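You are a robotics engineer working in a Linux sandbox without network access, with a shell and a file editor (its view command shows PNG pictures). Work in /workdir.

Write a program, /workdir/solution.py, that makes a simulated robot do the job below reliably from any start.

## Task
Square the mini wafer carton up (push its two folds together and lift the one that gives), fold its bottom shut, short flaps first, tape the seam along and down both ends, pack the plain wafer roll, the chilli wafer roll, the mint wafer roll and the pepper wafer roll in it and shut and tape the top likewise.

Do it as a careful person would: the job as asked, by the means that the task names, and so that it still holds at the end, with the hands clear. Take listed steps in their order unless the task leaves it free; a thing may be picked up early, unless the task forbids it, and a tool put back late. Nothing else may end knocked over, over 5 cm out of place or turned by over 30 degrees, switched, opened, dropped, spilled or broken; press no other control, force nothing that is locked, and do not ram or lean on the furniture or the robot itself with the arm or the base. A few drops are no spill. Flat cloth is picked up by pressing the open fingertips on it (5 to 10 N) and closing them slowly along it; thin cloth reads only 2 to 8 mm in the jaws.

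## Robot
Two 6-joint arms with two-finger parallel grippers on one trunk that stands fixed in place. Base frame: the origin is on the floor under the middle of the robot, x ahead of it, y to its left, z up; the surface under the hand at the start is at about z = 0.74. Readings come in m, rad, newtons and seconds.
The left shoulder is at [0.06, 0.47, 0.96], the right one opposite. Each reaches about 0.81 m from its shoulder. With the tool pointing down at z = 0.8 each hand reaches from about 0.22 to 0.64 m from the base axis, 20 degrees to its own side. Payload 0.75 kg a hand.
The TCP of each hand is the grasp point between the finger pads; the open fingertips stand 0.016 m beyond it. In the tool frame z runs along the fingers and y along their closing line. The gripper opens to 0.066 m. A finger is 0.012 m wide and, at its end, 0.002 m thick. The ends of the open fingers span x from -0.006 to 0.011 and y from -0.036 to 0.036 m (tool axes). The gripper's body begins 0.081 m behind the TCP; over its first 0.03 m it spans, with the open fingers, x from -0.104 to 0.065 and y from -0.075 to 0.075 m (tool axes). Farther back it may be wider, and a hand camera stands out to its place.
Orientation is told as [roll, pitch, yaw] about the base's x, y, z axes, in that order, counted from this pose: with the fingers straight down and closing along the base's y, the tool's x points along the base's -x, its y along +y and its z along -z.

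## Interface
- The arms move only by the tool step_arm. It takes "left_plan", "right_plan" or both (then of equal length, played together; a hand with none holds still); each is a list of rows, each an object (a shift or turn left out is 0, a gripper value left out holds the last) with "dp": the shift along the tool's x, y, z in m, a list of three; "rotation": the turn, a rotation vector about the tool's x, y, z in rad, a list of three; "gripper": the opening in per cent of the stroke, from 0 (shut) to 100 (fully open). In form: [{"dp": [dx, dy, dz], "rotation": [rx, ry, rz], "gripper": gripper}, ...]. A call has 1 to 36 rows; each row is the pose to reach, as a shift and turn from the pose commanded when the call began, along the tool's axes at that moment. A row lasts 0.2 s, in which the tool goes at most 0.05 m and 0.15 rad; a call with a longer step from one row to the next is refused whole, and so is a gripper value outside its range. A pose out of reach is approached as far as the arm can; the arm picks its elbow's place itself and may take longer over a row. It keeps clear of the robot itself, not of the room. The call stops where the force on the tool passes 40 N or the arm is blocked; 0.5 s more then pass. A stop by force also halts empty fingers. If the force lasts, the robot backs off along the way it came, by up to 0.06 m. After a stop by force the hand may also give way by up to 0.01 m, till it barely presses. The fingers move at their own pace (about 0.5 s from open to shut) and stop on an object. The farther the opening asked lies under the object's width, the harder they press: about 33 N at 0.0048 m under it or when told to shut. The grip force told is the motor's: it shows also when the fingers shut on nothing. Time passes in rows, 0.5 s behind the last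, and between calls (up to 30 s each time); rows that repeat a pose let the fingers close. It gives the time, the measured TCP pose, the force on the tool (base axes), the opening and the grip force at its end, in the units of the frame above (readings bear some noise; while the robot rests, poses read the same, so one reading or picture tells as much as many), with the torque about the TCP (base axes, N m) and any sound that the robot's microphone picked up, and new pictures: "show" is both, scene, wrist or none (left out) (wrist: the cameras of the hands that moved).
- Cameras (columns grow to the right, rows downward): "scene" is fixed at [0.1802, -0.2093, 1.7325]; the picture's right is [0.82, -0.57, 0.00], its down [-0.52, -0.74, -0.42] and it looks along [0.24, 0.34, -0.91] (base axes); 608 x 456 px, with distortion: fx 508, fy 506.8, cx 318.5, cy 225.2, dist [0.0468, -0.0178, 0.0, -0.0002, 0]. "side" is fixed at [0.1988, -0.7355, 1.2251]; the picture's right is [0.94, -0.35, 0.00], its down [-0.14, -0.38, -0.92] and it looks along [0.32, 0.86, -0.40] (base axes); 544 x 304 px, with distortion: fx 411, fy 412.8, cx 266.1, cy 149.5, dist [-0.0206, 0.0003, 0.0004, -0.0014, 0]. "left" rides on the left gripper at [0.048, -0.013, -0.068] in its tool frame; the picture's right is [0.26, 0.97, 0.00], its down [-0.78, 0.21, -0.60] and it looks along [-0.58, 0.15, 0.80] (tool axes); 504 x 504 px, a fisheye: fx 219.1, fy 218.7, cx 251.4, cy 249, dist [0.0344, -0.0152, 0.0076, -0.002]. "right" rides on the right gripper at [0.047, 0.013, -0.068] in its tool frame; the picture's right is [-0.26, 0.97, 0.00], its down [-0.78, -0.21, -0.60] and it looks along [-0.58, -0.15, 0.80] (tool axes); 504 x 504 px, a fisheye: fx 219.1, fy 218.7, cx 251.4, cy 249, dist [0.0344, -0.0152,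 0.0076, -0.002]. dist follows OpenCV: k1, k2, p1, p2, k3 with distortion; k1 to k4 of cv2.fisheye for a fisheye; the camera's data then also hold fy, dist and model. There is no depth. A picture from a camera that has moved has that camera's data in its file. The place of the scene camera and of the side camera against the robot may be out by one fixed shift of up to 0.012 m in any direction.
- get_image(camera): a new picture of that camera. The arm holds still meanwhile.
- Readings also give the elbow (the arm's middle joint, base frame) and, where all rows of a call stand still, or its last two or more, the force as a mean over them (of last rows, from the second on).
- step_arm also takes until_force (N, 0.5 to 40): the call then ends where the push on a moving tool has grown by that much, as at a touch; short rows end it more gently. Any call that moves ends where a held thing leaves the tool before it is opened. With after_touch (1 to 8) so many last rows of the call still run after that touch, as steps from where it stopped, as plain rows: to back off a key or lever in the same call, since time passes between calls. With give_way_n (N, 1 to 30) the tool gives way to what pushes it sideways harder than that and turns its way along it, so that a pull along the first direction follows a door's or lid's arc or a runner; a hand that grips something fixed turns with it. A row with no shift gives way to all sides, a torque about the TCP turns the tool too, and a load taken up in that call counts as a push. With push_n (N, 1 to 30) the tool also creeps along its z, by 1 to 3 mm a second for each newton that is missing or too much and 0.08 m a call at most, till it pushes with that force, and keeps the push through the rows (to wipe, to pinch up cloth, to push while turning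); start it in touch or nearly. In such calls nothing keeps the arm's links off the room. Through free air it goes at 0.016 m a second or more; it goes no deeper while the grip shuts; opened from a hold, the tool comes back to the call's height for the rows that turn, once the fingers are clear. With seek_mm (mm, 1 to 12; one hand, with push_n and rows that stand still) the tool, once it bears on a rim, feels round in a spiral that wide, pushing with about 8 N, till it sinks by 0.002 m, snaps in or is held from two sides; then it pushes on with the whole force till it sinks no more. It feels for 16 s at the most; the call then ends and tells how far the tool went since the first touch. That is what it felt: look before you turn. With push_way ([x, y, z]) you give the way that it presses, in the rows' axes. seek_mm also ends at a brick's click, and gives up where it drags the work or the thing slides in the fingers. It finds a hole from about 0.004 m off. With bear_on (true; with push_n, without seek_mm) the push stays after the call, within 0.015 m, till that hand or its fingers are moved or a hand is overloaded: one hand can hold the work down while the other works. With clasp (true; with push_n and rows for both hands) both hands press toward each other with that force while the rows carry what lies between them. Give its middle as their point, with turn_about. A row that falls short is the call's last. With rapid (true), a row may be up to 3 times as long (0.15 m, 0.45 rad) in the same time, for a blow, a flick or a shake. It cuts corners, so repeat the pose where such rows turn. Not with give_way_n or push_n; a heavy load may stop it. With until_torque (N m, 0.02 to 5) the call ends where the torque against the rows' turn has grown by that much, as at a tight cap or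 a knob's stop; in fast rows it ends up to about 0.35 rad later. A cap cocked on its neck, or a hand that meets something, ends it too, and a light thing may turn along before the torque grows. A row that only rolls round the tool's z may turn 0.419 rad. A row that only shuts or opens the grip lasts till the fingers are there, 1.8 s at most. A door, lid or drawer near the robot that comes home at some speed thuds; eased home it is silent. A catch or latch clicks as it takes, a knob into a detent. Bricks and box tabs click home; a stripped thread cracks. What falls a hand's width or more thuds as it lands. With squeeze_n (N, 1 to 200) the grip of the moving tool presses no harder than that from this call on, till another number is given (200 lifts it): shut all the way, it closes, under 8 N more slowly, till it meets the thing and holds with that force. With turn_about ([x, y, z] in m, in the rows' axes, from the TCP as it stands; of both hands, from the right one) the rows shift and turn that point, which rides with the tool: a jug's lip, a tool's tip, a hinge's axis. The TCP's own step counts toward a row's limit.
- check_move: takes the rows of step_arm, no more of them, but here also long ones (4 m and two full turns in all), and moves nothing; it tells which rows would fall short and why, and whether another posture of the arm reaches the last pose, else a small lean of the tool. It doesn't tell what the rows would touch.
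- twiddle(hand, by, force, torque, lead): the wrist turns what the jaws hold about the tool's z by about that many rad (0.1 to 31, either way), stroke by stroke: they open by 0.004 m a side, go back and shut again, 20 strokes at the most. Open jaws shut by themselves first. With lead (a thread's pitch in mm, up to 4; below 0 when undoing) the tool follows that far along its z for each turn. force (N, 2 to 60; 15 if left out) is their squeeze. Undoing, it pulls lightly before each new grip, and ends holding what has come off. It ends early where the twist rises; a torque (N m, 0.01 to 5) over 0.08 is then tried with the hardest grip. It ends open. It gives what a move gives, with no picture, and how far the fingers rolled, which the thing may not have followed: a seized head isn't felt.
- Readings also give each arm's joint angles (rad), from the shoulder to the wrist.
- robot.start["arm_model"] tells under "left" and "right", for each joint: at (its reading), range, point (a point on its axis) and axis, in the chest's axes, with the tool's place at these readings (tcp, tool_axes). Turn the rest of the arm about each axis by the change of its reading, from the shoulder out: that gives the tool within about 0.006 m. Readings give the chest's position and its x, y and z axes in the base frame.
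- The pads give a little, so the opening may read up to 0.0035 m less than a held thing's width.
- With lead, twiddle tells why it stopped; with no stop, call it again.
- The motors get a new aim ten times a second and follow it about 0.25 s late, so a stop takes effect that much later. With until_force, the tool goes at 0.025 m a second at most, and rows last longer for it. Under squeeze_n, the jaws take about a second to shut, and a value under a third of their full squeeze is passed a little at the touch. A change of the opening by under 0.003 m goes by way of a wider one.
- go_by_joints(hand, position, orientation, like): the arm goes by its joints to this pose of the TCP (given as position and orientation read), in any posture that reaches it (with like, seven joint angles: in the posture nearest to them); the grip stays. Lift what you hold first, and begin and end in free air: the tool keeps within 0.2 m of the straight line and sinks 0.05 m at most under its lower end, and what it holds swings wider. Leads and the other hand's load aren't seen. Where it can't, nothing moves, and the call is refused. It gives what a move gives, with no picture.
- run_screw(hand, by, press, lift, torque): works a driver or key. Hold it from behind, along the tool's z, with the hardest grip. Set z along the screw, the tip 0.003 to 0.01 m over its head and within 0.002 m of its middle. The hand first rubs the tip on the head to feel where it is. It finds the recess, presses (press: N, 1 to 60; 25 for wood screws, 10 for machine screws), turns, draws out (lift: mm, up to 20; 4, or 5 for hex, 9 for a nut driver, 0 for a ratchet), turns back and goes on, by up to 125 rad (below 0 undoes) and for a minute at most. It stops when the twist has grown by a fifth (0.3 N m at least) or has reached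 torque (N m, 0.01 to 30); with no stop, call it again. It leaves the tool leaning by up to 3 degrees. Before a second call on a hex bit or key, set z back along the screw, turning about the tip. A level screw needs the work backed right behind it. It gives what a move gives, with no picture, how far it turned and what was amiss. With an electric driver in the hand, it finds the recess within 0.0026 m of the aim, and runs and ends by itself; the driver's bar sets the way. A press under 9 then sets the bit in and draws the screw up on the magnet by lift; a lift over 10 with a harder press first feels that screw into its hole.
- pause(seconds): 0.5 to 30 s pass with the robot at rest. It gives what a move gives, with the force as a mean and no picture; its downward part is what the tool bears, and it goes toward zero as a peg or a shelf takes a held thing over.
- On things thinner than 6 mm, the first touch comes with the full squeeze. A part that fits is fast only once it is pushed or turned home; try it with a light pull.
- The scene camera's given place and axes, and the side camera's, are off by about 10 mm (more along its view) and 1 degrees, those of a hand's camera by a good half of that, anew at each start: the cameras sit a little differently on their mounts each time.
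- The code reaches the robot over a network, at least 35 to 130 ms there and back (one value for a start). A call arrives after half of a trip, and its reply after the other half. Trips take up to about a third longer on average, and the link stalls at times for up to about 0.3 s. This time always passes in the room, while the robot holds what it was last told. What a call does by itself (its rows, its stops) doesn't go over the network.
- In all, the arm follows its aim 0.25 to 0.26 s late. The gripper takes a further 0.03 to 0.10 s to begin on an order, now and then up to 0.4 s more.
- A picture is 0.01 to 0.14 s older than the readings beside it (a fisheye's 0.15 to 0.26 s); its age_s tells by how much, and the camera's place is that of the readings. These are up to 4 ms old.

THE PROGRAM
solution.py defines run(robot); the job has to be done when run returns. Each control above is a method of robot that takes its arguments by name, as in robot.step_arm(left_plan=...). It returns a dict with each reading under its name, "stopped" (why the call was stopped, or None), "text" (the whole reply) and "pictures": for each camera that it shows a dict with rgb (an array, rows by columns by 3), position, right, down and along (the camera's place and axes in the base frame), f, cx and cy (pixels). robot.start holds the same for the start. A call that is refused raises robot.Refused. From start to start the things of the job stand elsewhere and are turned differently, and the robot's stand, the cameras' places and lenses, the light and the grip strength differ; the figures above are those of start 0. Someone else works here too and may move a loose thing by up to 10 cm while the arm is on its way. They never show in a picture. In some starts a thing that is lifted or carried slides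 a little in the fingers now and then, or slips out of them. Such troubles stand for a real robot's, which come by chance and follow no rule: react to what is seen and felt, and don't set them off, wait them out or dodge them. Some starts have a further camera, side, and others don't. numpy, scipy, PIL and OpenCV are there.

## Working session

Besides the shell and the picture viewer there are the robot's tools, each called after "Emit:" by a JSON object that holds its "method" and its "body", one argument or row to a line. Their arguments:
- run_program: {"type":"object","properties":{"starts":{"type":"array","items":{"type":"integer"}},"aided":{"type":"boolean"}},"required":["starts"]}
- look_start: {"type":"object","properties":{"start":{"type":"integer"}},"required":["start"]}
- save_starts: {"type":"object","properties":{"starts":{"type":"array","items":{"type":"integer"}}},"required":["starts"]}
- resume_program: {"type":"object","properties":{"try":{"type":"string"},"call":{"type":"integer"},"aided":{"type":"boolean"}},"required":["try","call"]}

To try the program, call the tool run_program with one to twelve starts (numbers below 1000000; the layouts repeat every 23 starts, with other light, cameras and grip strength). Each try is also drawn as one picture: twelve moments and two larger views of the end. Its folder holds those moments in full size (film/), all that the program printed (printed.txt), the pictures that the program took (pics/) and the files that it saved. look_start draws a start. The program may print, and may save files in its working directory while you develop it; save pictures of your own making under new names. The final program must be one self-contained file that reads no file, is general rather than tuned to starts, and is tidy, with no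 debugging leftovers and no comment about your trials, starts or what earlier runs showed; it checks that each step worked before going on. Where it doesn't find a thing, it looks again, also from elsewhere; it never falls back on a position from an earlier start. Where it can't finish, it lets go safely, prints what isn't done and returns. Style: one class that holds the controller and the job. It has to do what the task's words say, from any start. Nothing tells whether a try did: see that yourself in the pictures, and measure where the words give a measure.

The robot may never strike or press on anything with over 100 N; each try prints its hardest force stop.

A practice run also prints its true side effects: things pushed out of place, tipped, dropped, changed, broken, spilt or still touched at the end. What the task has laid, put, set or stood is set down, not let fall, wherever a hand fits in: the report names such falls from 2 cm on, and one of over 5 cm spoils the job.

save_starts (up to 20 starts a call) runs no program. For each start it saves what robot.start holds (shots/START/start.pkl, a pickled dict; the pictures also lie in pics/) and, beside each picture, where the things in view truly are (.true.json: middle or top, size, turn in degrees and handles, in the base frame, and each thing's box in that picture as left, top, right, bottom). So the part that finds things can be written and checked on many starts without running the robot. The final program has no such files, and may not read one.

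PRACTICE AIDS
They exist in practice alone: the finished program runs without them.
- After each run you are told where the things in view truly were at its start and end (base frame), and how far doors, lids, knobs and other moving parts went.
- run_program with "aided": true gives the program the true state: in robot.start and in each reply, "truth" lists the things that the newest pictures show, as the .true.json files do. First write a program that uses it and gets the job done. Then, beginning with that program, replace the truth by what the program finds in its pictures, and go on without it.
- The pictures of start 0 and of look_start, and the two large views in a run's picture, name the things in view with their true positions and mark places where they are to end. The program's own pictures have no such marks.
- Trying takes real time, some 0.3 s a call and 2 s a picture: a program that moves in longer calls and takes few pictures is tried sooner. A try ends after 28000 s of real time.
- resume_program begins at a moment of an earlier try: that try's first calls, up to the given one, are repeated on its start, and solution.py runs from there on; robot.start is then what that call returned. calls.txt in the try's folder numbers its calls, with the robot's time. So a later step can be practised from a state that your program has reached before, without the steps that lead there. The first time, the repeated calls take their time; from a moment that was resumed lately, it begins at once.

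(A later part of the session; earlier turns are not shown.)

```bash
cd /workdir; cat src/4_square.py src/5_shut.py src/7_pack.py
```

```text
    # ------------------------------------------------------------------ squaring the carton up

    def fold_row(self, hand, box, out=0.0, up=0.0):
        """Leaning fingertips `out` from a fold and `up` over the table; they straddle a fold that has already risen."""
        outward, risen = heading(box['yaw']) * SIDE[hand], hand == 'right' and box['shear'] > FLAT
        spot = np.array([box['x'], box['y'], TABLE + 0.0015 + up]) \
            + outward * ((LENGTH + WIDTH * cos(box['shear'])) / 2 + 0.003 + out)
        axes = frame(-outward * sin(23) - Z * cos(23), heading(box['yaw'] + 90))
        return tip_at(spot + (Z * (WIDTH * sin(box['shear']) - 0.004) - outward * 0.008) * risen, axes,
                      0.0185 if risen else 0.003)

    def fold_room(self, box):
        """How far hands at the flat carton's folds keep from the other things."""
        return self.room(np.vstack([hand_outline(self.fold_row(hand, box, 0.012)) for hand in HANDS]))

    def slide_room(self, start, end):
        """How far the flat carton keeps from the other things as it slides from one place to another."""
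        rim = np.array([(u, v) for u in np.linspace(-0.193, 0.193, 21) for v in np.linspace(-0.115, 0.115, 13)
                        if abs(u) > 0.19 or abs(v) > 0.11])
        points = []
        for share in np.linspace(0.2, 1, 5):
            x, y, yaw = (start[key] + (end[key] - start[key]) * share for key in ('x', 'y', 'yaw'))
            points.append((x, y, TABLE) + rim @ [heading(yaw), heading(yaw + 90)])
        return self.room(np.vstack(points))

    def squaring_site(self):
        """The best place for squaring the flat carton up."""
        def merit(site):
            return (min(self.fold_room(site), 0.015) + min(self.slide_room(self.box, site), 0.012)
                    - 0.04 * abs(site['x'] - 0.365) - 0.01 * abs(site['y'] + 0.04) - 0.0001 * abs(site['yaw'] - 90))

        return max(({**self.box, 'x': x, 'y': y, 'yaw': yaw} for x in np.arange(0.335, 0.4, 0.015)
                    for y in np.arange(-0.1, 0.03, 0.008) for yaw in (85, 90, 95)), key=merit)

    def placed_well(self):
        return (abs(self.box['x'] - 0.365) < 0.045 and abs(self.box['yaw'] - 90) < 10
                and self.fold_room(self.box) > min(0.004, self.fold_room(self.squaring_site()) - 0.005))

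    def slide_flat(self):
        """Slide the flat carton, under a fingertip of each hand, to where there is room at both folds."""
        def row(hand, x, y, yaw, height):
            outward = heading(yaw) * SIDE[hand]
            axes = frame(-outward * sin(10) - Z * cos(10), heading(yaw + 90))
            return tip_at(np.array([x, y, TABLE + 0.009 + height]) + outward * 0.13, axes, 0)

        self.approach_box(lambda hand: row(hand, self.box['x'], self.box['y'], self.box['yaw'], 0.1))
        site = self.squaring_site()
        start, end = ([box[key] for key in ('x', 'y', 'yaw')] for box in (self.box, site))
        self.expect(site, {})
        self.sweep(row, [start + [0.1], start + [0.015], start + [0]], 4)
        self.press(dict.fromkeys(HANDS, -Z * 7))
        self.sweep(row, [start + [0], end + [0]], 16, hold=2)
        self.release(dict.fromkeys(HANDS, Z * 0.08))
        self.find_box()

    def square_up(self):
        """Push the folds together, lift the one that gives, and bend the walls well past square."""
        self.approach_box(lambda hand: self.fold_row(hand, self.box, 0.008, 0.1))
        box, along, flat = self.box, heading(self.box['yaw']), self.box['shear'] < FLAT
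        corner = np.array([box['x'], box['y'], TABLE + CARD]) + along * ((LENGTH + WIDTH * cos(box['shear'])) / 2 + 0.008)
        axes = self.aim['right'][1]

        def fold(angle):
            return corner - along * (LENGTH + WIDTH * cos(angle)) + Z * WIDTH * sin(angle)

        def arc(*angles):
            gaps = [0.003 + 0.0155 * round(2 * ramp(angle, 40, 70)) / 2 if flat else 0.0185 for angle in angles]
            return [tip_at(fold(angle) + axes[:, 1] * (-gap / 2 if flat else 0.005), axes, gap)
                    for angle, gap in zip(angles, gaps)]

        def spread():
            return np.linalg.norm(self.tip('left') - self.tip('right'))

        up = (0.0075, 0.0095, 0.0055)[self.squarings % 3] if flat else 0.004
        self.squarings += 1
        self.expect(*({'shear': angle, **dict(zip('xy', (corner + fold(angle)) / 2))} for angle in (83, 45)), {})
        self.move({hand: self.fold_row(hand, box, 0.008, 0.02) for hand in HANDS})
        self.move({'left': self.fold_row('left', box, 0.008, 0.001), 'right': self.fold_row('right', box, 0.008, up)},
                  speed=0.005, push={'left': -Z * 6})
        self.move({'right': self.fold_row('right', box, -0.01, up)}, speed=0.004)
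        self.press({'left': -along * 4 - Z * 2, 'right': along * (14 if flat else 2)})
        if flat:
            self.check('pressed')
            before = spread()
            self.shift({'right': Z * 0.028 + along * 0.003}, speed=0.004)
            self.move({'right': arc(21, 30)}, speed=0.008, push={'right': unit(corner - fold(30)) * 12}, hold=2)
            self.note('spread', before - spread())
            self.check('lifted')
            if spread() > before - 0.005:
                self.move({'right': self.fold_row('right', box, -0.005, up)}, speed=0.008, push={'right': along * 6})
                raise RuntimeError('the fold does not give')
        self.move({'right': arc(*np.arange(72, 35 if flat else box['shear'], -10.4)[::-1])}, speed=0.012, rise=4,
                  push={'right': unit(corner - fold(60)) * 10})
        self.check('72')
        self.press({'right': along * 8 - Z * 22})
        self.release({'left': along * 0.05 + Z * 0.11})
        self.move({'right': arc(84, 96)}, speed=0.012, push={'right': along * 3 - Z * 22})
        self.move({'right': arc(106, 112)}, speed=0.012, push={'right': along * 2 - Z * 12})
        for angle in (117, 122, 128, 134):
            self.move({'right': arc(angle)}, speed=0.006, hold=2)
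            if self.tip('right')[2] < fold(126)[2]:
                break
        self.call('pause', seconds=6)
        self.check('122')
        self.move({'right': arc(115, 105, 95, 82)}, speed=0.015, push={'right': 0 * Z}, rise=1)
        self.release({'right': Z * 0.06 - along * 0.06})
        self.find_box()

    def clasp_row(self, hand, x, y, z, yaw, roll, slope, out=0.001):
        """A shut fingertip on an end wall: `roll` turns the hand about its fingers, which point down by `slope`."""
        along = heading(yaw)
        inward = -along * SIDE[hand]
        axes = turn(np.cross(Z, inward), slope) @ turn(along, roll) @ frame(inward, Z)
        return tip_at(np.array([x, y, z]) - inward * (END + out), axes, 0)

    def clasp(self, up):
        """Take the carton between a fingertip of each hand, `up` over its middle. Gives the key of that clasp."""
        def key(higher):
            return *(self.box_frame(self.box)[0] + Z * (up + higher)), self.box['yaw'], -90, 25

        self.approach_box(lambda hand: self.clasp_row(hand, *key(0.07), 0.07))
        self.sweep(self.clasp_row, [(*key(0.07), 0.07), (*key(0.005), 0.025), (*key(0), 0.001)], 5)
        self.press({hand: -heading(self.box['yaw']) * SIDE[hand] * 10 for hand in HANDS})
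        return key(0)

    def carry(self, keys, rows, **options):
        """Move the clasped carton, having felt that it is between the fingertips."""
        if np.linalg.norm(self.tip('left') - self.tip('right')) < 2 * END - 0.01:
            raise RuntimeError('the carton is not between the fingertips')
        self.sweep(self.clasp_row, keys, rows, push={'left': -Y * 10, 'right': Y * 10}, **options)

    def unclasp(self):
        self.release({hand: Y * SIDE[hand] * 0.025 + Z * 0.005 for hand in HANDS}, speed=0.01)
        self.shift({hand: Y * SIDE[hand] * 0.04 + Z * 0.09 for hand in HANDS})

    def stand_up(self):
        """Stand the squared carton with its bottom flaps up."""
        (x, y), z, start = CLOSING_SITE, TABLE + LONG_HINGE + FLAP, self.clasp(0.015)
        lifted, turned = (x, y, TABLE + 0.17, 90, -90, 12), (x + 0.015, y, TABLE + 0.16, 90, 0, 12)
        self.expect({'x': x, 'y': y, 'z': z, 'yaw': 90, 'roll': 90}, {})
        self.carry([start, (*start[:2], TABLE + 0.13, start[3], -90, 18), lifted], 5)
        self.carry([lifted, turned], 15)
        self.check('turned')
        self.carry([turned, (x + 0.015, y, z - 0.002, 90, 0, 20)], 8, hold=2)
        self.unclasp()
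        self.find_box()

    def turn_over(self):
        """Stand the carton on its taped bottom."""
        self.centre_box()
        (x, y), z, start = PACKING_SITE, TABLE + LONG_HINGE + CARD / 2, self.clasp(-0.02)
        lifted, turned = ((*start[:2], TABLE + 0.16, 90, roll, 12) for roll in (-90, 90))
        self.expect({'x': x, 'y': y, 'yaw': 90})
        self.carry([start, lifted], 7)
        self.carry([lifted, turned], 30)
        self.check('turned')
        self.carry([turned, (x, y, z + 0.035, 90, 90, 30), (x, y, z + 0.016, 90, 90, 40)], 7, hold=2)
        self.check('down')
        self.unclasp()
        self.find_box()

    def turned_over(self):
        """Tell from the tape's ends on which face the carton stands; its outline is the same either way."""
        if self.box['lower'] == 0:
            ends = self.find_tape(self.tape_ends(self.top()[2] - 0.025), self.tape_ends(TABLE + 0.025))
            if ends is None:
                raise RuntimeError('the carton stands on neither face')
            if ends == 1:
                self.box.update(z=TABLE + LONG_HINGE + CARD / 2, lower=90, **dict.fromkeys(FLAPS, 0))
                self.long_flaps_set = False
                self.find_box()
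        return self.box['lower'] == 90


    # ------------------------------------------------------------------ shutting the flaps

    def flap_row(self, hand, name, angle, radius=0.055, off=0.004, along=0.0):
        """A shut fingertip `off` the outside of an upper flap that is folded in by `angle`."""
        middle, edge, out = self.box_walls(self.box)[name]
        inward = -heading(self.box['yaw']) * SIDE[hand]
        if name in HANDS:
            hinge, out, axes = middle + Z * SHORT_HINGE, -inward, frame(inward * sin(50) - Z * cos(50), -X)
        else:
            upright = Z * cos(18) + out * sin(18)
            hinge, axes = middle + Z * LONG_HINGE + edge * along, frame(inward * sin(40) - upright * cos(40), upright)
        return tip_at(hinge + (Z * cos(angle) - out * sin(angle)) * radius + (out * cos(angle) + Z * sin(angle)) * off,
                      axes, 0)

    def rim_row(self, hand, aside, lean, twist, gap, out=0.0, up=0.0):
        """A finger that lies over an end's rim, `aside` from its middle, and holds the short flap down. The hand
        leans toward the robot and twists, so that its other finger can fold the far long flap."""
        middle, edge, _ = self.box_walls(self.box)[hand]
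        inward, far = -heading(self.box['yaw']) * SIDE[hand], heading(self.box['yaw'] - 90)
        far, upright = far * cos(lean) + Z * sin(lean), Z * cos(lean) - far * sin(lean)
        fingers, back = inward * sin(54) - upright * cos(54), inward * cos(54) + upright * sin(54)
        across, back = far * cos(twist) + back * sin(twist), back * cos(twist) - far * sin(twist)
        rim = middle + edge * aside + Z * (SHORT_HINGE + up) - inward * out
        return tip_at(rim + fingers * 0.036 + back * 0.0108 + across * (gap / 2 + 0.0117), frame(fingers, back), gap)

    def crease_short_flaps(self):
        """Bend both short flaps well in, so that they spring back only part of the way. This squares the walls."""
        def row(hand, angle, radius=0.05, off=0.004):
            return self.flap_row(hand, hand, angle, radius, off)

        self.centre_box()
        self.approach_box(lambda hand: row(hand, 0, 0.08, 0.05))
        self.expect({'left': 56, 'right': 56, 'shear': max(self.box['shear'], 87)}, {'left': 56}, {'right': 56}, {})
        self.sweep(row, [(0, 0.08, 0.05), (0, 0.05, 0.02), (0, 0.05, 0.004)], 3)
        self.sweep(row, [(0,), (112,)], 14, hold=8)
        self.check('creased')
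        self.sweep(row, [(112, 0.05, 0.004), (60, 0.05, 0.02), (40, 0.06, 0.06)], 4)
        self.find_box()

    def shut_flaps(self):
        """Hold the short flaps down, fold the long ones over them and press these flat."""
        def row(hand, lean, twist, gap, out, up):
            if hand == 'left':
                return self.rim_row(hand, -0.041, 0, 0, 0, out, up)
            return self.rim_row(hand, 0.021, lean, twist, gap, out, up)

        def near(angle, radius, off):
            return self.flap_row('left', 'near', angle, radius, off, -0.065)

        def far(angle, radius, off):
            return self.flap_row('right', 'far', angle, radius, off, -0.085)

        over, down = (8, 12, STROKE, 0.04, 0.07), (8, 12, STROKE, 0, RIM)
        half, most, whole = (25, 25, 0.062, 0, RIM), (37, 34, 0.045, 0, RIM), (39, 35, 0.036, 0, RIM)
        self.centre_box()
        self.approach_box(lambda hand: row(hand, *over))
        across = heading(self.box['yaw'] - 90)
        self.expect({'near': 52, 'far': 52, 'left': 87, 'right': 87}, {'near': 20, 'far': 20})
        self.sweep(row, [over, (8, 12, STROKE, 0.005, 0.03), down], 5)
        self.press(dict.fromkeys(HANDS, -Z * 11))
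        self.check('short')
        self.sweep(row, [down, half, most, whole], 4, ['right'])
        self.check('far')
        self.release({'left': heading(self.box['yaw']) * 0.06 + Z * 0.09})
        self.move({'left': [near(0, 0.11, 0.03), near(0, 0.06, 0.025)]})
        for angles, force in (((0, 15, 30), 5), ((45, 60), 7), ((78,), 8)):
            self.move({'left': [near(angle, 0.053, 0.004) for angle in angles]}, 0.008,
                      push={'left': (across * cos(angles[-1]) - Z * sin(angles[-1])) * force})
            self.check(f'near{angles[-1]}')
        self.sweep(row, [whole, most, half], 3, ['right'], push={'right': 0 * Z})
        self.sweep(row, [half, (25, 25, 0.062, 0.06, 0.045), (25, 25, 0.062, 0.06, 0.12)], 4, ['right'])
        self.move({'left': near(90, 0.053, 0.003)}, 0.005, push={'left': -Z * 12})
        self.feel_shut('left')
        self.check('near90')
        self.travel({'right': far(25, 0.11, 0.03)})
        self.move({'right': far(25, 0.058, 0.012)})
        self.move({'right': [far(angle, 0.055, 0.004) for angle in (35, 50, 70, 90)]}, 0.008, push={'right': -Z * 9})
        self.feel_shut('right')
        self.check('both')
        self.call('pause', seconds=10)
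        self.release(dict.fromkeys(HANDS, Z * 0.1))
        self.long_flaps_set = True
        self.find_box()

    def feel_shut(self, hand):
        """A fingertip that presses on a long flap has to come to rest level with the carton's top."""
        self.note('shut', hand, self.tip(hand)[2] - self.top()[2])
        if abs(self.tip(hand)[2] - self.top()[2]) > 0.008:
            self.long_flaps_set = False
            raise RuntimeError('a long flap does not lie flat')

    def turn_box(self, x, y, yaw):
        """Take the standing carton between two fingertips and slide it round on the table. For a long reach, the
        hands lean farther toward their shoulders."""
        def leaning(stretch, hand, x, y, yaw, out, up):
            bearing, lean = 90 + (yaw - 90) * ({'left': 0.8, 'right': 0.45}[hand] - 0.35 * stretch), 27 + 22 * stretch
            axes = frame(-heading(bearing) * SIDE[hand] * sin(lean) - Z * cos(lean), -Z * SIDE[hand])
            return tip_at(np.array([x, y, self.box['z'] + up]) + heading(yaw) * SIDE[hand] * (END + out), axes, 0)

        def row(hand, *key):
            rows = [leaning(stretch, hand, *key) for stretch in np.linspace(0, 1, 41)]
            return next((row for row in rows if np.linalg.norm(self.wrist(hand, row)) < 0.585), rows[-1])

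        self.approach_box(lambda hand: row(hand, self.box['x'], self.box['y'], self.box['yaw'], 0.035, 0.13))
        start, end = [self.box[key] for key in ('x', 'y', 'yaw')], [x, y, yaw]
        self.expect({'x': x, 'y': y, 'yaw': yaw}, {})
        self.sweep(row, [start + [0.035, 0.13], start + [0.025, 0.013], start + [-0.002, 0.013]], 5)
        self.sweep(row, [start + [-0.002, 0.013], end + [-0.002, 0.013]], 18, hold=2)
        self.sweep(row, [end + [-0.002, 0.013], end + [0.025, 0.016], end + [0.035, 0.13]], 4)
        self.find_box()

    # ------------------------------------------------------------------ packing

    @staticmethod
    def roll_row(middle, along, tilt, up=0.0, gap=None):
        """The left hand round a roll. It leans back along the roll, and by `tilt` round it; tilted far, it takes the
        roll less deep, to keep the lower finger off the table."""
        upright = turn(along, tilt) @ Z
        return (middle + along * 0.022 + upright * (0.008 + 0.004 * ramp(abs(tilt), 18, 27)) + Z * up,
                frame(along * sin(20) - upright * cos(20), -along), gap)

    def roll_grasp(self, name):
        """The way along a roll and the tilt that leave the hand within reach and clearest of all else. Grasps like
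        those that have just missed come last."""
        middle, yaw = self.rolls[name]

        def rows(grasp):
            return [self.roll_row(middle, *grasp, up, STROKE) for up in (0.18, 0.1, 0)]

        def merit(grasp):
            (along, tilt), low = grasp, rows(grasp)[-1]
            _, deck, leaflet, _, box = self.clearance('left', low)
            room = min(deck - 0.008, leaflet, box, self.room(hand_outline(low), but=name), 0.01)
            misses = sum(along @ way > 0 and tilt == angle for way, angle in self.misses)
            return room + 0.02 * min(self.leeway('left', rows(grasp)), 0.45) - 0.0001 * abs(tilt) + 0.001 * along[1] \
                - 0.01 * misses

        grasps = [(heading(yaw + back), tilt) for back in (0, 180) for tilt in range(-27, 28, 9)]
        for grasp in sorted(grasps, key=merit, reverse=True):
            if self.allowed('left', rows(grasp)):
                return grasp
        raise RuntimeError(f'the {name} roll is out of reach')

    def take_roll(self, name):
        for _ in range(4):
            middle, grasp = self.rolls[name][0], self.roll_grasp(name)
            self.travel({'left': self.roll_row(middle, *grasp, 0.1, STROKE)})
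            self.find_roll(name, middle, [self.snap('left')])
            middle, yaw = self.rolls[name]
            along, tilt = heading(yaw) * np.sign(heading(yaw) @ grasp[0]), grasp[1]
            self.note('roll', *middle[:2], yaw, *along[:2], tilt)
            if (np.array(distance(self.aim['left'], self.roll_row(middle, along, tilt, 0.1))) < (0.012, 0.15)).all():
                break
        else:
            raise RuntimeError(f'the {name} roll does not stay in its place')
        self.misses.append(grasp)
        rows = [self.roll_row(middle, along, tilt, up) for up in (0.05, 0)]
        with contextlib.suppress(RuntimeError):
            self.move({'left': rows}, 0.01, hold=2, until_force=12)
        if self.pose('left')[0][2] > rows[-1][0][2] + 0.006:
            raise RuntimeError(f'the hand does not get down round the {name} roll')
        self.grip('left', 0, squeeze_n=12)
        if not 0.04 < self.gap('left') < 0.056:
            self.let_go('left', STROKE)
            raise RuntimeError(f'the {name} roll is not in the hand')
        position, axes = self.aim['left']
        self.load['left'] = (slab(middle, along * 0.052, np.cross(along, Z) * ROLL_RADIUS, Z * ROLL_RADIUS) - position) @ axes
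        self.put_down['left'] = 'return_roll', (position, axes)
        self.shift({'left': Z * 0.18})
        self.misses = []

    def return_roll(self, pose):
        """Set the held roll down where it was taken."""
        self.travel({'left': (pose[0] + Z * 0.15, pose[1], None)})
        with contextlib.suppress(RuntimeError):
            self.move({'left': (*pose, None)}, speed=0.012, hold=2, until_force=14)
        self.let_go('left', STROKE)
        self.shift({'left': Z * 0.15})

    def berth_row(self, hand, spot, up, gap=None):
        """The hand round a roll that lies across the carton, `spot` along it. It tilts so as to clear the end flaps."""
        centre, axes = self.box_frame(self.box)
        across = heading(self.box['yaw'] - 90)
        middle = centre * [1, 1, 0] + axes[:, 0] * spot + across * 0.005 + Z * (TABLE + 2 * CARD + ROLL_RADIUS)
        return self.roll_row(middle, across, 16 * np.sign(spot) * ramp(abs(spot), 0.03, 0.06), up, gap)

    def berth(self):
        """The spot along the carton that is farthest from the packed rolls, and how far it is from them."""
        spots = np.linspace(0.06, -0.06, 61)
        room = [min((abs(spot - other) for other in self.packed.values()), default=1) for spot in spots]
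        return spots[np.argmax(room)], max(room)

    def make_room(self):
        """Put the shut fingers between two packed rolls and open them, so that the rolls go to the carton's ends."""
        spots = sorted(self.packed.values())
        entry, end = min((((low + high) / 2, ROLL_RADIUS * (2 * k + 2 - len(spots)))
                          for k, (low, high) in enumerate(zip(spots, spots[1:]))), key=lambda way: abs(way[0] - way[1]))
        entry = np.clip(entry, -0.06, 0.06)
        self.note('room', entry, end)
        self.sweep(self.berth_row, [(0, 0.17, 0), (entry * 0.6, 0.14, 0), (entry, 0.05, 0)], 4, ['left'])
        self.sweep(self.berth_row, [(entry, 0.05, 0), (entry, 0.002, 0), (end, 0.002, 0.02), (end, 0.002, STROKE)], 7,
                   ['left'], hold=3)
        self.sweep(self.berth_row, [(end, 0.002, 0.05), (end, 0.06, 0.05), (0, 0.17, STROKE)], 4, ['left'])

    def lay_roll(self):
        """Set the held roll down across the carton, and let go only where it has got to the floor."""
        spot = self.berth()[0]
        self.note('berth', *self.berth())
        self.approach_box(lambda hand: self.berth_row(hand, spot * 0.6, 0.17), ['left'])
        self.sweep(self.berth_row, [(spot * 0.6, 0.17), (spot, 0.05), (spot, -0.002)], 8, ['left'], hold=2)
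        landed = self.pose('left')[0][2] - self.aim['left'][0][2] < 0.014
        if landed:
            self.let_go('left', 0.058)
        self.shift({'left': Z * 0.045 - heading(self.box['yaw']) * spot * 0.2 * landed}, speed=0.008)
        self.move({'left': [self.berth_row('left', spot * 0.5, 0.11), self.berth_row('left', 0, 0.17)]}, speed=0.015)
        if not landed:
            raise RuntimeError('the roll does not get down to the floor')

    def see_packed(self):
        """Look down into the carton, and note where along it each roll lies."""
        self.travel({'left': self.berth_row('left', 0, 0.17, STROKE)}, hold=3)
        shots, (centre, axes) = [self.snap('left')], self.box_frame(self.box)
        self.packed = {}
        for name in ROLLS:
            found = self.fit_roll(shots, name, centre, 0.14)
            if found and (np.abs((found[0] - centre) @ axes[:, :2]) < (LENGTH / 2, WIDTH / 2)).all():
                self.packed[name] = float((found[0] - centre) @ axes[:, 0])
        self.note('packed', *self.packed.values())
        return self.packed

    def pack(self, name):
        self.centre_box()
        for _ in range(2):
            if self.berth()[1] < 0.056:
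                self.approach_box(lambda hand: self.berth_row(hand, 0, 0.17, STROKE), ['left'])
                self.make_room()
                self.see_packed()
        self.take_roll(name)
        self.lay_roll()
        self.find_box(['right'])
```

```bash
cd /workdir; cat src/2_vision.py src/3_find.py; cat dev/harness.py
```

```text
    # ------------------------------------------------------------------ cameras and calibration

    @staticmethod
    def told_camera(picture):
        axes = np.column_stack([picture['right'], picture['down'], picture['along']])
        return np.array(picture['position']), Rotation.from_matrix(axes).as_matrix()

    def snap(self, hand):
        """A picture from a hand's camera, its fingers blacked out, with the joint readings at which it was taken."""
        picture = self.robot.get_image(camera=hand)['pictures'][hand]
        place, view = self.told_camera(picture)
        axes = view @ self.told_mount[hand][1].T
        q = inverse(hand, (place - axes @ self.told_mount[hand][0], axes), self.read_joints(hand))
        shot = {**picture, 'rgb': picture['rgb'].copy(), 'hand': hand, 'q': self.read_joints(hand) if q is None else q}
        position, axes = forward(hand, shot['q'] + self.offset[hand])
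        for side in (-1, 1):
            corners = (FINGER + Y * self.gap(hand) / 2) * [1, side, 1]
            edges = np.vstack([np.linspace(a, b, 9) for a in corners for b in corners])
            spots = np.column_stack(self.pixels(shot, position + edges @ axes.T))
            cv2.fillConvexPoly(shot['rgb'], cv2.convexHull(np.clip(spots, -200, 700).astype(np.int32)), (0, 0, 0))
        return shot

    def camera(self, shot):
        """Where the camera of a shot truly was."""
        hand = shot['hand']
        position, axes = forward(hand, shot['q'] + self.offset[hand])
        return position + axes @ self.mount[hand][0], axes @ self.mount[hand][1]

    def pixels(self, shot, points):
        place, view = self.camera(shot)
        x, y, z = np.moveaxis((points - place) @ view, -1, 0)
        radius = np.hypot(x, y) + 1e-9
        angle = np.arctan2(radius, z)
        bent = angle * np.polyval([*shot['dist'][::-1], 1], angle ** 2)
        scale = np.where(angle < 1.3, bent, 9) / radius
        return ((shot['f'] * x * scale + shot['cx']).astype(np.float32),
                (shot['fy'] * y * scale + shot['cy']).astype(np.float32))

    def sample(self, shot, points):
        """The colours that a shot shows at a grid of points."""
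        return cv2.remap(np.ascontiguousarray(shot['rgb']), *self.pixels(shot, points), cv2.INTER_LINEAR)

    @staticmethod
    def grid(origin, across, down, width, height):
        columns, rows = np.meshgrid(np.arange(width), np.arange(height))
        return origin + columns[..., None] * across + rows[..., None] * down

    def features(self, shot, plane):
        """Marks in a shot that is flattened onto a plane: their spots, descriptors, places and rays."""
        grey = cv2.cvtColor(self.sample(shot, self.grid(*plane)), cv2.COLOR_RGB2GRAY)
        block = np.ones((9, 9), np.uint8)
        lit = cv2.erode((cv2.morphologyEx(grey, cv2.MORPH_CLOSE, block) > 60).astype(np.uint8), block)
        sift = cv2.SIFT_create(contrastThreshold=0.03)
        marks = list({mark.pt: mark for mark in sift.detect(grey, lit) if mark.size < 14}.values())
        if len(marks) < 10:
            return None
        for mark in marks:
            mark.angle = 0
        marks, codes = sift.compute(grey, marks)
        spots = np.array([mark.pt for mark in marks]) - 0.25
        places = plane[0] + spots @ np.array(plane[1:3])
        place, view = self.camera(shot)
        rays = (places - place) @ view
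        return spots, np.sqrt(codes / (codes.sum(axis=1, keepdims=True) + 1)), places, \
            rays / np.linalg.norm(rays, axis=1, keepdims=True)

    @staticmethod
    def matches(a, b):
        likeness = a[1] @ b[1].T * (np.linalg.norm(a[0][:, None] - b[0], axis=2) < 80)
        first, second = np.arange(len(likeness)), likeness.argmax(axis=1)
        best, mutual = likeness[first, second], likeness.argmax(axis=0)[second] == first
        likeness[first, second] = 0
        good = mutual & (best > 0.88) & (1 - best < 0.6 * (1 - likeness.max(axis=1)))
        if good.sum() < 10:
            return []
        first, second = first[good], second[good]
        agree = cv2.findHomography(a[0][first], b[0][second], cv2.RANSAC, 3.0)[1].ravel() > 0
        return list(zip(first[agree], second[agree])) if agree.sum() >= 10 else []

    def landmarks(self, shots):
        """Marks on the table and the leaflet that three or more shots show: (shot, landmark, ray) and places."""
        slope = X * cos(60) + Z * sin(60)
        planes = [(np.array([0.68, 0.42, 0.75]), -Y / 1000, -X / 1000, 880, 520),
                  (np.array([0.67, 0.35, TABLE]) + slope * 0.34, -Y / 1000, -slope / 1000, 700, 380)]
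        sightings, places = [], []
        for plane in planes:
            found = {k: marks for k, shot in enumerate(shots) if (marks := self.features(shot, plane))}
            groups = {}
            for m in found:
                for n in (n for n in found if n < m):
                    for i, j in self.matches(found[m], found[n]):
                        group = groups.get((m, i), frozenset([(m, i)])) | groups.get((n, j), frozenset([(n, j)]))
                        groups.update(dict.fromkeys(group, group))
            for group in set(groups.values()):
                if len(group) >= 3 and len({k for k, _ in group}) == len(group):
                    sightings += [(k, len(places), *found[k][3][i]) for k, i in group]
                    places.append(np.median([found[k][2][i] for k, i in group], axis=0))
        return np.array(sightings), np.array(places)

    def adjust(self, shots, sightings, places):
        """Fit the joints' offsets and the cameras' mounts to the sightings. Gives their errors and the places."""
        seen_in, landmark, rays = sightings[:, 0].astype(int), sightings[:, 1].astype(int), sightings[:, 2:]
        spread = np.array(([0.02] * 3 + [0.05] * 3 + [0.004] * 3 + [0.008] * 3) * 2
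                          + ([0.0004] * 3 + [0.001] * 3) * len(shots))
        state = np.zeros(len(spread))

        def blocks(values, columns, count):
            return sparse.bsr_matrix((values, columns, np.arange(len(values) + 1)),
                                     shape=(3 * len(values), values.shape[2] * count)).tocsr()

        def adopt():
            for hand, values in zip(HANDS, state[:24].reshape(2, 12)):
                self.offset[hand] = values[:6].copy()
                self.mount[hand] = self.told_mount[hand][0] + values[6:9], rotation(values[9:]) @ self.told_mount[hand][1]

        for tolerance in (0.1, 0.05, 0.02, 0.01, 0.005, 0.003, 0.003, 0.003, 0.003):
            adopt()
            chain = np.hstack([np.zeros((6 * len(shots), 24)), np.eye(6 * len(shots))])
            eyes, views = [], []
            for k, (shot, jitter) in enumerate(zip(shots, state[24:].reshape(-1, 6))):
                hand, (place, view) = shot['hand'], self.camera(shot)
                q = shot['q'] + self.offset[hand]
                (position, axes), joints = forward(hand, q), jacobian(hand, q)
                joints[:3] += np.cross(joints[3:].T, place - position).T
                column = 12 * HANDS.index(hand)
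                chain[6 * k:6 * k + 6, column:column + 12] = np.hstack([joints, np.kron(np.eye(2), axes)])
                eyes.append(place + jitter[:3])
                views.append(rotation(jitter[3:]) @ view)
            seen = np.einsum('nij,nj->ni', np.array(views)[seen_in], rays)
            toward = places[landmark] - np.array(eyes)[seen_in]
            reach = np.linalg.norm(toward, axis=1, keepdims=True)
            toward /= reach
            errors = np.linalg.norm(toward - seen, axis=1)
            weight = 500 / np.sqrt(1 + (errors / tolerance) ** 2)[:, None, None]
            by_place = weight * (np.eye(3) - toward[:, :, None] * toward[:, None, :]) / reach[:, :, None]
            by_camera = np.concatenate([-by_place, weight * np.cross(np.eye(3), seen[:, None])], axis=2)
            miss = (weight[:, 0] * (toward - seen)).ravel()
            cameras, points = blocks(by_camera, seen_in, len(shots)), blocks(by_place, landmark, len(places))
            firmness = np.tile(np.eye(3) * 400, (len(places), 1, 1))
            np.add.at(firmness, landmark, np.einsum('nki,nkj->nij', by_place, by_place))
            slack = blocks(np.linalg.inv(firmness), np.arange(len(places)), len(places))
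            link = cameras.T @ points
            normal = chain.T @ (cameras.T @ cameras - link @ slack @ link.T).toarray() @ chain
            slope = chain.T @ (cameras.T @ miss - link @ (slack @ (points.T @ miss)))
            step = -np.linalg.solve(normal + np.diag(spread ** -2), slope + state / spread ** 2)
            state += step
            places = places - (slack @ (points.T @ miss + link.T @ (chain @ step))).reshape(-1, 3)
        adopt()
        return errors, places

    def calibrate(self):
        """Learn how far the joints' readings and the cameras' told places are off, from views of the table."""
        shots = []
        self.travel({hand: self.rest_pose(hand, STROKE) for hand in HANDS})
        for hand in HANDS:
            for posture in CALIBRATION_POSTURES:
                self.travel({hand: (*forward(hand, posture), None)})
                shots.append(self.snap(hand))
            self.travel({hand: self.rest_pose(hand)})
            table = np.vstack([self.sample(shot, self.grid(np.array([0.2, -0.4, TABLE]), X / 100, Y / 100, 42, 80))
                               for shot in shots if shot['hand'] == hand]).reshape(-1, 3)
            tints = -np.diff(np.log(table[table.min(axis=1) > 70] + 8.0), axis=1)
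            white = np.zeros(2)
            for width in (0.25, 0.15, 0.08):
                white = np.median(tints[np.linalg.norm(tints - white, axis=1) < width], axis=0)
            self.white[hand] = white
        sightings, places = self.landmarks(shots)
        if len(sightings) < 400:
            raise RuntimeError('too few landmarks to calibrate on')
        errors, places = self.adjust(shots, sightings, places)
        for hand in HANDS:
            self.aim[hand] = forward(hand, self.joints[hand] + self.offset[hand])
        agreeing = np.bincount(sightings[errors < 0.006, 0].astype(int), minlength=len(shots))
        if (errors < 0.006).mean() < 0.85 or (agreeing.reshape(2, -1) >= 15).sum(axis=1).min() < 5:
            raise RuntimeError('the calibration views disagree')
        leaflet = places[(places[:, 0] > 0.6) & (places[:, 2] > 0.81) & (np.abs(places[:, 1]) < 0.2)]
        if len(leaflet) > 20:
            self.leaflet_foot = np.percentile(leaflet[:, 0] - (leaflet[:, 2] - TABLE) * cos(60) / sin(60), 15)
        return shots

    def look(self, hands, target, reach=0.28, lean=35, bearing=0):
        """Pictures of a spot from each hand's own side, turned round the spot by `bearing`."""
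        goals = {}
        for hand in hands:
            for more, out in ((0, 0), (8, 0), (8, 0.04), (16, 0.04), (-15, 0), (24, 0.08), (-30, 0), (30, 0.15)):
                away = heading(SIDE[hand] * (105 + bearing)) * sin(lean + more) + Z * cos(lean + more)
                axes = frame(-away, -X)
                goals[hand] = target + away * (reach + out) - axes @ self.mount[hand][0], axes, STROKE
                if self.solve(hand, goals[hand], margin=0.1) is not None \
                        and self.clearance(hand, goals[hand])[[0, 1, 2, -1]].min() > 0.02:
                    break
        self.travel(goals)
        return [self.snap(hand) for hand in hands]


    # ------------------------------------------------------------------ finding the things

    @staticmethod
    def box_frame(box):
        """The carton's middle and its axes: along it, from its near to its far wall, and toward its lower flaps."""
        along = heading(box['yaw'])
        across = turn(along, box['roll']) @ Z
        height = box['z'] if box['roll'] else TABLE + CARD + WIDTH / 2 * sin(box['shear'])
        return np.array([box['x'], box['y'], height]), np.column_stack([along, across, np.cross(along, across)])

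    def box_walls(self, box):
        """For each wall: its middle, the way along it and the way out of the carton."""
        centre, axes = self.box_frame(box)
        along, slant = axes[:, 0], axes[:, 1] * sin(box['shear']) - axes[:, 0] * cos(box['shear'])
        walls = {}
        for name, reach, edge in (('near', -slant * WIDTH, along), ('far', slant * WIDTH, along),
                                  ('left', along * LENGTH, slant), ('right', -along * LENGTH, slant)):
            out = unit(reach - edge * (reach @ edge))
            walls[name] = centre + (reach + out * CARD) / 2, edge, out
        return walls

    def box_slabs(self, box):
        down, slabs = self.box_frame(box)[1][:, 2], []
        for name, (middle, edge, out) in self.box_walls(box).items():
            half, hinge = (WIDTH / 2, SHORT_HINGE) if name in HANDS else (LENGTH / 2, LONG_HINGE)
            slabs.append(slab(middle, edge * half, out * CARD / 2, down * hinge))
            for way, angle in ((-down, box[name]), (down, box['lower'])):
                flap = way * cos(angle) - out * sin(angle)
                slabs.append(slab(middle + way * hinge + flap * FLAP / 2, edge * (half - 0.003), flap * FLAP / 2,
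                                  np.cross(edge, flap) * CARD / 2))
        return slabs

    def apart(self, box, points):
        """How far some points keep from the block that a carton takes up."""
        centre, axes = self.box_frame(box)
        corners, local = (np.vstack(self.box_slabs(box)) - centre) @ axes, (points - centre) @ axes
        return np.maximum(corners.min(axis=0) - local, local - corners.max(axis=0)).max(axis=1).min()

    @staticmethod
    def gun_frame(gun):
        """The middle of the gun's handle and its axes: toward the nose, toward the roll and along the roll's axle."""
        axes = turn(Z, gun['yaw']) @ turn(Y, gun['pitch']) @ turn(X, gun['roll'])
        return np.array([gun['x'], gun['y'], gun['z']]), axes

    def gun_parts(self, gun, parts=GUN_PARTS):
        origin, axes = self.gun_frame(gun)
        return [(origin + part @ axes.T, colour) for part, colour in parts]

    def lying_gun(self, gun):
        return self.gun_parts(gun, GUN_PARTS + GUN_BACK if gun['roll'] else GUN_PARTS)

    def tints(self, shot, points):
        """Hue and saturation at a grid of points, and where the picture is light enough to tell them."""
        rgb = self.sample(shot, points)
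        red, yellow = np.moveaxis(-np.diff(np.log(rgb + 8.0), axis=-1) - self.white[shot['hand']], -1, 0)
        saturation = np.hypot(red, yellow)
        lit = (rgb.max(axis=-1) > np.where(saturation > 0.2, 20, 52)).astype(np.uint8)
        lit = cv2.erode(cv2.dilate(lit, np.ones((3, 3), np.uint8)), np.ones((5, 5), np.uint8))
        return np.degrees(np.arctan2(yellow, red)), saturation, lit

    def shares(self, shot, points, colours):
        """How much of each colour a grid of points shows, and where no other thing is in the way."""
        hue, saturation, lit = self.tints(shot, points)
< truncated lines 259-322 >
...[band]
                               for name, nudge in zip(names, nudges)] + [edge]
                    weight = (known * (0.02 + smooth(seen * (1 - seen))))[band] / (1 + (miss / 0.35) ** 2)
                    columns = np.array(columns)
                    normal += columns * weight @ columns.T * 20
                    slope += columns @ (weight * miss) * 20
                    outline = np.broadcast_to(known, band.shape)[band] * (edge > 0.2)
                    fitting, shown = fitting + outline @ (np.abs(miss) < 0.45), shown + outline.sum()
                    covered = max(covered, outline.sum() / (1 + (edge > 0.2).sum()))
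                steps = np.linalg.solve(normal, slope)[:-1] / nudges
                for name, nudge, change in zip(names, nudges, np.clip(steps, -3, 3)):
                    state[name] += change * nudge
                if np.abs(steps).max() < 0.1:
                    break
        return state, fitting / shown * min(1, covered / needed)

    def patch(self, shots, colour, size, near, radius):
        """The middle and heading of the patch of a colour that best fits `size` on the level of `near`, or None."""
        count = int(radius * 1000)
        points = self.grid(near - (X + Y) * radius, X * 0.002, Y * 0.002, count, count)
        found, seen = 0, 1e-6
        for shot in shots:
            toward = self.camera(shot)[0] - points
            weight = self.tints(shot, points)[2] * (toward[..., 2] / np.linalg.norm(toward, axis=-1)) ** 8
            found, seen = found + self.shares(shot, points, [colour])[0][..., 0] * weight, seen + weight
        mask = cv2.medianBlur((found / seen > 0.5).astype(np.uint8), 3)
        pieces = cv2.findContours(mask, cv2.RETR_EXTERNAL, cv2.CHAIN_APPROX_SIMPLE)[0]
        pieces = sorted((piece for piece in pieces if cv2.contourArea(piece) > 20), key=cv2.contourArea, reverse=True)
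        best, least = None, 0.03
        for group in pieces[:6]:
            for piece in pieces:
                joined = np.vstack([group, piece])
                if (np.sort(cv2.minAreaRect(joined)[1])[::-1] * 0.002 < np.array(size) + 0.015).all():
                    group = joined
            middle, sides, angle = cv2.minAreaRect(group)
            misfit = np.linalg.norm(np.sort(sides)[::-1] * 0.002 - size)
            if misfit < least:
                least = misfit
                best = points[0, 0] + np.append(middle, 0) * 0.002, (angle + 90 * (sides[1] > sides[0])) % 180
        return best

    def box_parts(self, box):
        return [(corners, 'card') for corners in self.box_slabs(box)]

    def fit_box(self, shots, guesses):
        """The carton as it fits the shots from one of the guesses, or from beside them; None if nothing fits."""
        best, most = None, 0.74
        for shift in [0 * X] + [heading(angle) * 0.07 for angle in range(0, 360, 60)]:
            for guess in guesses:
                spread = {'x': 0.05, 'y': 0.05, 'yaw': 15}
                if guess['lower'] == 0 and guess['shear'] > 10:
                    spread['shear'] = 15
                spread.update({flap: 15 for flap in ('near', 'far') if 10 < guess[flap] < 90})
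                guess = {**guess, 'x': guess['x'] + shift[0], 'y': guess['y'] + shift[1]}
                box, fitting = self.fit(shots, self.box_parts, guess, spread)
                if fitting > most:
                    best, most = box, fitting
            if most > 0.82:
                break
        return best

    def expect(self, *changes):
        """Note what may become of the carton, the likeliest first."""
        self.outcomes = [{**self.box, **change} for change in changes]

    def find_box(self, hands=HANDS):
        """Look at the carton, and tell which of the expected outcomes has come about."""
        hands, guesses = [hand for hand in hands if not self.holding(hand)], self.outcomes or [self.box]
        self.box = guesses[0]
        for bearing, reach in ((0, 0.34), (25, 0.38), (-25, 0.38)):
            box = self.fit_box(self.look(hands, self.box_frame(self.box)[0], reach, 35, bearing), guesses)
            if box:
                self.box, self.outcomes = box, []
                return
        raise RuntimeError('the carton is not to be made out')

    def approach_box(self, row_of, hands=HANDS):
        """Bring the hands to `row_of(hand)` by the carton, and see from there that it has not been moved: it has to
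        show where it is known to be, or just as it showed before it was found anew."""
        eyes = [hand for hand in hands if not self.holding(hand)] or [hand for hand in HANDS if hand not in hands]
        shown, fitted = self.box, 1
        for _ in range(4):
            self.travel({hand: row_of(hand) for hand in hands})
            box, fitting = self.fit([self.snap(hand) for hand in eyes], self.box_parts, self.box,
                                    {'x': 0.02, 'y': 0.02, 'yaw': 5})
            moved = min(np.abs(np.vstack(self.box_slabs(box)) - np.vstack(self.box_slabs(other))).max()
                        for other in (self.box, shown))
            self.note('approach', moved, fitting)
            if moved < 0.013 and fitting > min(0.7, fitted - 0.05):
                return
            shown, fitted = box, fitting
            self.find_box()
        raise RuntimeError('the carton does not stay in its place')

    def fit_gun(self, shots, near):
        """The gun as it lies on the table, either side up, or None."""
        handle = self.patch(shots, 'red', (0.126, 0.033), np.array([*near[:2], TABLE + 0.035]), 0.33)
        if not handle:
            return None
        (x, y, _), yaw = handle
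        spread = {'x': 0.02, 'y': 0.02, 'yaw': 8}
        guesses = [dict(x=x, y=y, z=TABLE + z, yaw=(yaw + back + 180) % 360 - 180, pitch=pitch, roll=roll)
                   for back in (0, 180) for z, pitch, roll in ((0.029, 0, 0), (0.021, -4, 180))]
        fits = [self.fit(shots, self.lying_gun, guess, spread, (60, 120), 0.7) for guess in guesses]
        gun, fitting = self.fit(shots, self.lying_gun, max(fits, key=lambda fit: fit[1])[0], spread, (240,), 0.7)
        self.note('fit_gun', fitting, gun['x'], gun['y'], gun['yaw'], gun['roll'])
        return gun if fitting > 0.75 else None

    def fit_roll(self, shots, name, near, radius=0.3):
        return self.patch(shots, name, (0.102, 0.052), np.array([*near[:2], TABLE + ROLL_RADIUS]), radius)

    def search(self, hand, name, finder, near, shots=()):
        """What `finder(shots, spot)` finds in the given shots or, failing that, in new ones from round a spot."""
        found, inward = shots and finder(shots, near), -Y * SIDE[hand]
        for shift in (0 * X, X * 0.08, -X * 0.08, inward * 0.13, -inward * 0.1, X * 0.17, -X * 0.15, inward * 0.26):
            found = found or finder(self.look([hand], near + shift, 0.33 if shift.any() else 0.25, 10), near + shift)
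        if not found:
            raise RuntimeError(f'the {name} is nowhere to be seen')
        return found

    def find_roll(self, name, near, shots):
        self.rolls[name] = self.search('left', f'{name} roll', lambda s, spot: self.fit_roll(s, name, spot), near, shots)

    def survey(self, shots):
        """Find the flat carton, the gun and the rolls."""
        middle, right, left = (np.array([0.42, y, TABLE + 0.012]) for y in (0, -0.36, 0.3))
        label, yaw = self.search('right', 'carton', lambda s, spot: self.patch(s, 'label', (0.235, 0.07), spot, 0.33),
                                 middle, shots)
        x, y, _ = label + heading(yaw) * WIDTH / 2
        self.box = dict(x=x, y=y, z=TABLE, yaw=yaw, roll=0, shear=2, lower=0, **dict.fromkeys(FLAPS, 0))
        self.gun = self.gun_place = self.search('right', 'tape gun', self.fit_gun, right, shots)
        for name in ROLLS:
            self.find_roll(name, left, shots)
        self.find_box()

    def room(self, points, but=None):
        """How far points keep from the gun and from the rolls on the table, `but` one."""
        bars = [(middle - heading(yaw) * 0.033, middle + heading(yaw) * 0.033, 0.029, 0.05)
                for name, (middle, yaw) in self.rolls.items() if name != but and name not in self.packed]
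        origin, axes = self.gun_frame(self.gun)
        bars += [(origin + axes[:, :2] @ a, origin + axes[:, :2] @ b, radius, height) for a, b, radius, height in (
            ((-0.058, 0), (0.07, 0), 0.013, 0.046), ((0.124, 0.028), (0.126, 0.028), 0.054, 0.058),
            ((0.17, 0), (0.229, -0.031), 0.02, 0.056))]
        least = np.inf
        for start, end, radius, height in bars:
            offsets, run = (points - start)[:, :2], (end - start)[:2]
            aside = np.linalg.norm(offsets - np.outer(np.clip(offsets @ run / (run @ run), 0, 1), run), axis=1)
            least = min(least, np.maximum(aside - radius, points[:, 2] - TABLE - height).min())
        return least


# ---- development harness (not part of the final program)
import pickle, base64, sys, zlib, time, traceback
np.set_printoptions(precision=4, suppress=True, linewidth=170)
fmt = lambda v, k=0: ','.join(f'{a:.{k}f}' for a in np.ravel(v))
class Dev(CartonJob):
    n = 0; verbose = False; T = {}
    def state(self): return {k: v for k, v in self.__dict__.items() if k not in ('robot', 'reply', 'verbose', 'checking')}
    def mark(self, name=''):
        self.lastreply = {k: v for k, v in self.reply.items() if k not in ('pictures', 'truth')}
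        pickle.dump(self.state(), open(f'state_{self.n}.pkl', 'wb'))
        if name: self.log(f'== {name} #{self.n} t={self.reply["time"]:.0f}')
    def call(self, control, **a):
        CartonJob.call(self, control, **a); self.n += 1
        self.moved = [h for h in HANDS if h + '_plan' in a]
    def play(self, tracks, **o):
        s0 = len(self.sounds); f = sys._getframe(1)
        while f.f_code.co_name in ('move', 'shift', 'sweep', 'grip', 'play', 'press', 'release', 'roll_tape'): f = f.f_back
        who = f.f_code.co_name
        try: CartonJob.play(self, tracks, **o)
        finally:
            L = self.reply; t = f'#{self.n} {who}'
            for h in tracks:
                p, R = self.pose(h); t += f" |{h[0]} {fmt((p+R[:,2]*TIP)*1000)} e={fmt((p-self.aim[h][0])*1000)} F={fmt(L.get(h+'_mean force', L[h+'_wrist_force']))} g={self.gap(h)*1000:.0f}/{L[h+'_finger_force']:.0f}"
            t += ' ' + self.sounds[s0:][:120] + (' STOP ' + L['stopped'][:70] if L['stopped'] else '')
            open('moves.txt', 'a').write(t + '\n'); self.mark()
            if L['stopped'] or (self.verbose and who != 'travel'): print(t)
    def allowed(self, hand, rows):
        n = self.leeway(hand, rows) >= 0; r = CartonJob.allowed(self, hand, rows); self.n += n
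        if n and not r: self.note('not allowed', *rows[-1][0])
        return r
    def seen(self, r):
        L = r.get('truth', []); L = L['things'] if isinstance(L, dict) else L
        return {t['name'].replace('mini wafer carton', 'C'): t for t in L}
    def snap(self, hand):
        robot = self.robot; me = self
        class Tap:
            def get_image(s, camera):
                r = robot.get_image(camera=camera); me.T = {**me.T, **me.seen(r)}; me.fresh = me.seen(r); return r
        self.robot = Tap()
        try: shot = CartonJob.snap(self, hand)
        finally: self.robot = robot
        self.n += 1; shot['n'] = self.n; shot['T'] = self.fresh
        pickle.dump({**shot, 'rgb': cv2.imencode('.png', shot['rgb'])[1]}, open(f'shot_{self.n}.pkl', 'wb')); self.mark()
        return shot
    def describe(self, T):
        a = lambda n: f"{T[n]['now']:.0f}" if n in T else '?'
        o = 'wall ' + next((a(k) for k in ('C left wall', 'C right wall', 'C back wall') if k in T), '?')
        for e in ('bottom', 'top'): o += f" {e[:3]} " + '/'.join(a(f'C {w} {e} flap') for w in ('front', 'back', 'left', 'right'))
        for p, q in (('C', 'C back wall'), ('C left wall', 'C right wall')):
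            if p in T and q in T: o += f" c={fmt((np.array(T[p]['centre'])+T[q]['centre'])*500)}"; break
        if 'C' in T: o += f" yaw {T['C']['yaw']:.0f} tilt {T['C']['tilt']}"
        return o
    def truth(self, tag='', cams=('scene', 'side')):
        T = {}
        for c in cams:
            if c in self.cams: T.update(self.seen(self.robot.get_image(camera=c))); self.n += 1
        self.mark(); print(f'#{self.n} {tag}', self.describe(T), self.roller(T)); return T
    def roller(self, T):
        if not getattr(self, 'held', None) or 'red tape gun' not in T: return ''
        t = T['red tape gun']; p, R = self.pose('right'); o, G = self.gun_frame(self.held); u = heading(self.box['yaw']); B = np.array([u, np.cross(Z, u), Z])
        H = np.array(t['handles'][0]); d = np.array(t['centre']) - H; c = R @ G[:, 2]; d0 = unit(d); n = unit(np.cross(c, d0)); a = d0 * cos(10.3) - n * sin(10.3); b = d0 * sin(10.3) + n * cos(10.3)
        return f"roller {fmt(B @ (H + 0.23 * a - 0.03 * b - self.top()) * 1000)} est {fmt(B @ (p + R @ (o + G @ ROLLER) - self.top()) * 1000)} g={self.gap('right')*1000:.1f}/{self.reply['right_finger_force']:.0f}" 
    checking = True
    def check(self, tag):
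        if self.checking: self.truth(tag)
    def log(self, t):
        open('notes.txt', 'a').write(t + '\n')
        if self.checking: print(t)
    def note(self, *a): self.log(f'#{self.n} ' + ' '.join(f'{v:.3f}' if isinstance(v, (float, np.floating)) else str(v) for v in a))
    def fit(self, *a, **k):
        r = CartonJob.fit(self, *a, **k); self.fits = getattr(self, 'fits', [])[-30:] + [r[1]]; return r
    def find_box(self, *c, **k):
        self.T = {}; self.fits = []
        try: CartonJob.find_box(self, *c, **k)
        finally:
            b = self.box; self.mark(); self.log(f"#{self.n} box {fmt([b['x']*1000,b['y']*1000])} yaw {b['yaw']:.0f} roll {b['roll']} sh {b['shear']:.0f} fl {fmt([b[f] for f in FLAPS])} fit {fmt(self.fits[:4],2)} || {self.describe(self.T)}")
def start(robot):
    if not BLOB:
        j = Dev(robot); j.cams = list(robot.start['pictures']); return j
    j = Dev.__new__(Dev); j.robot = robot; j.__dict__.update(pickle.loads(zlib.decompress(base64.b64decode(BLOB))))
    j.outcomes = getattr(j, 'outcomes', []); j.gun_taken = getattr(j, 'gun_taken', False); j.taped = j.taped or set()
    j.strip_laid = getattr(j, 'strip_laid', False); j.put_down = getattr(j, 'put_down', {})
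    j.squarings = getattr(j, 'squarings', 0); j.strips = getattr(j, 'strips', 0); j.misses = getattr(j, 'misses', []) or []; j.long_flaps_set = getattr(j, 'long_flaps_set', min(j.box['near'], j.box['far']) > 40 if j.box else False)
    j.reply = {**getattr(j, 'lastreply', {}), **robot.start}
    return j
def go_on(j, first, count=99):
    """run the stages from the one whose name holds `first`"""
    stages = j.stages(); k = next(k for k, s in enumerate(stages) if first in s[0]); j.stages = lambda: stages[k:k + count]
    Dev.state = lambda self: {k: v for k, v in self.__dict__.items() if k not in ('robot', 'reply', 'verbose', 'checking', 'stages')}
    j.work()
```

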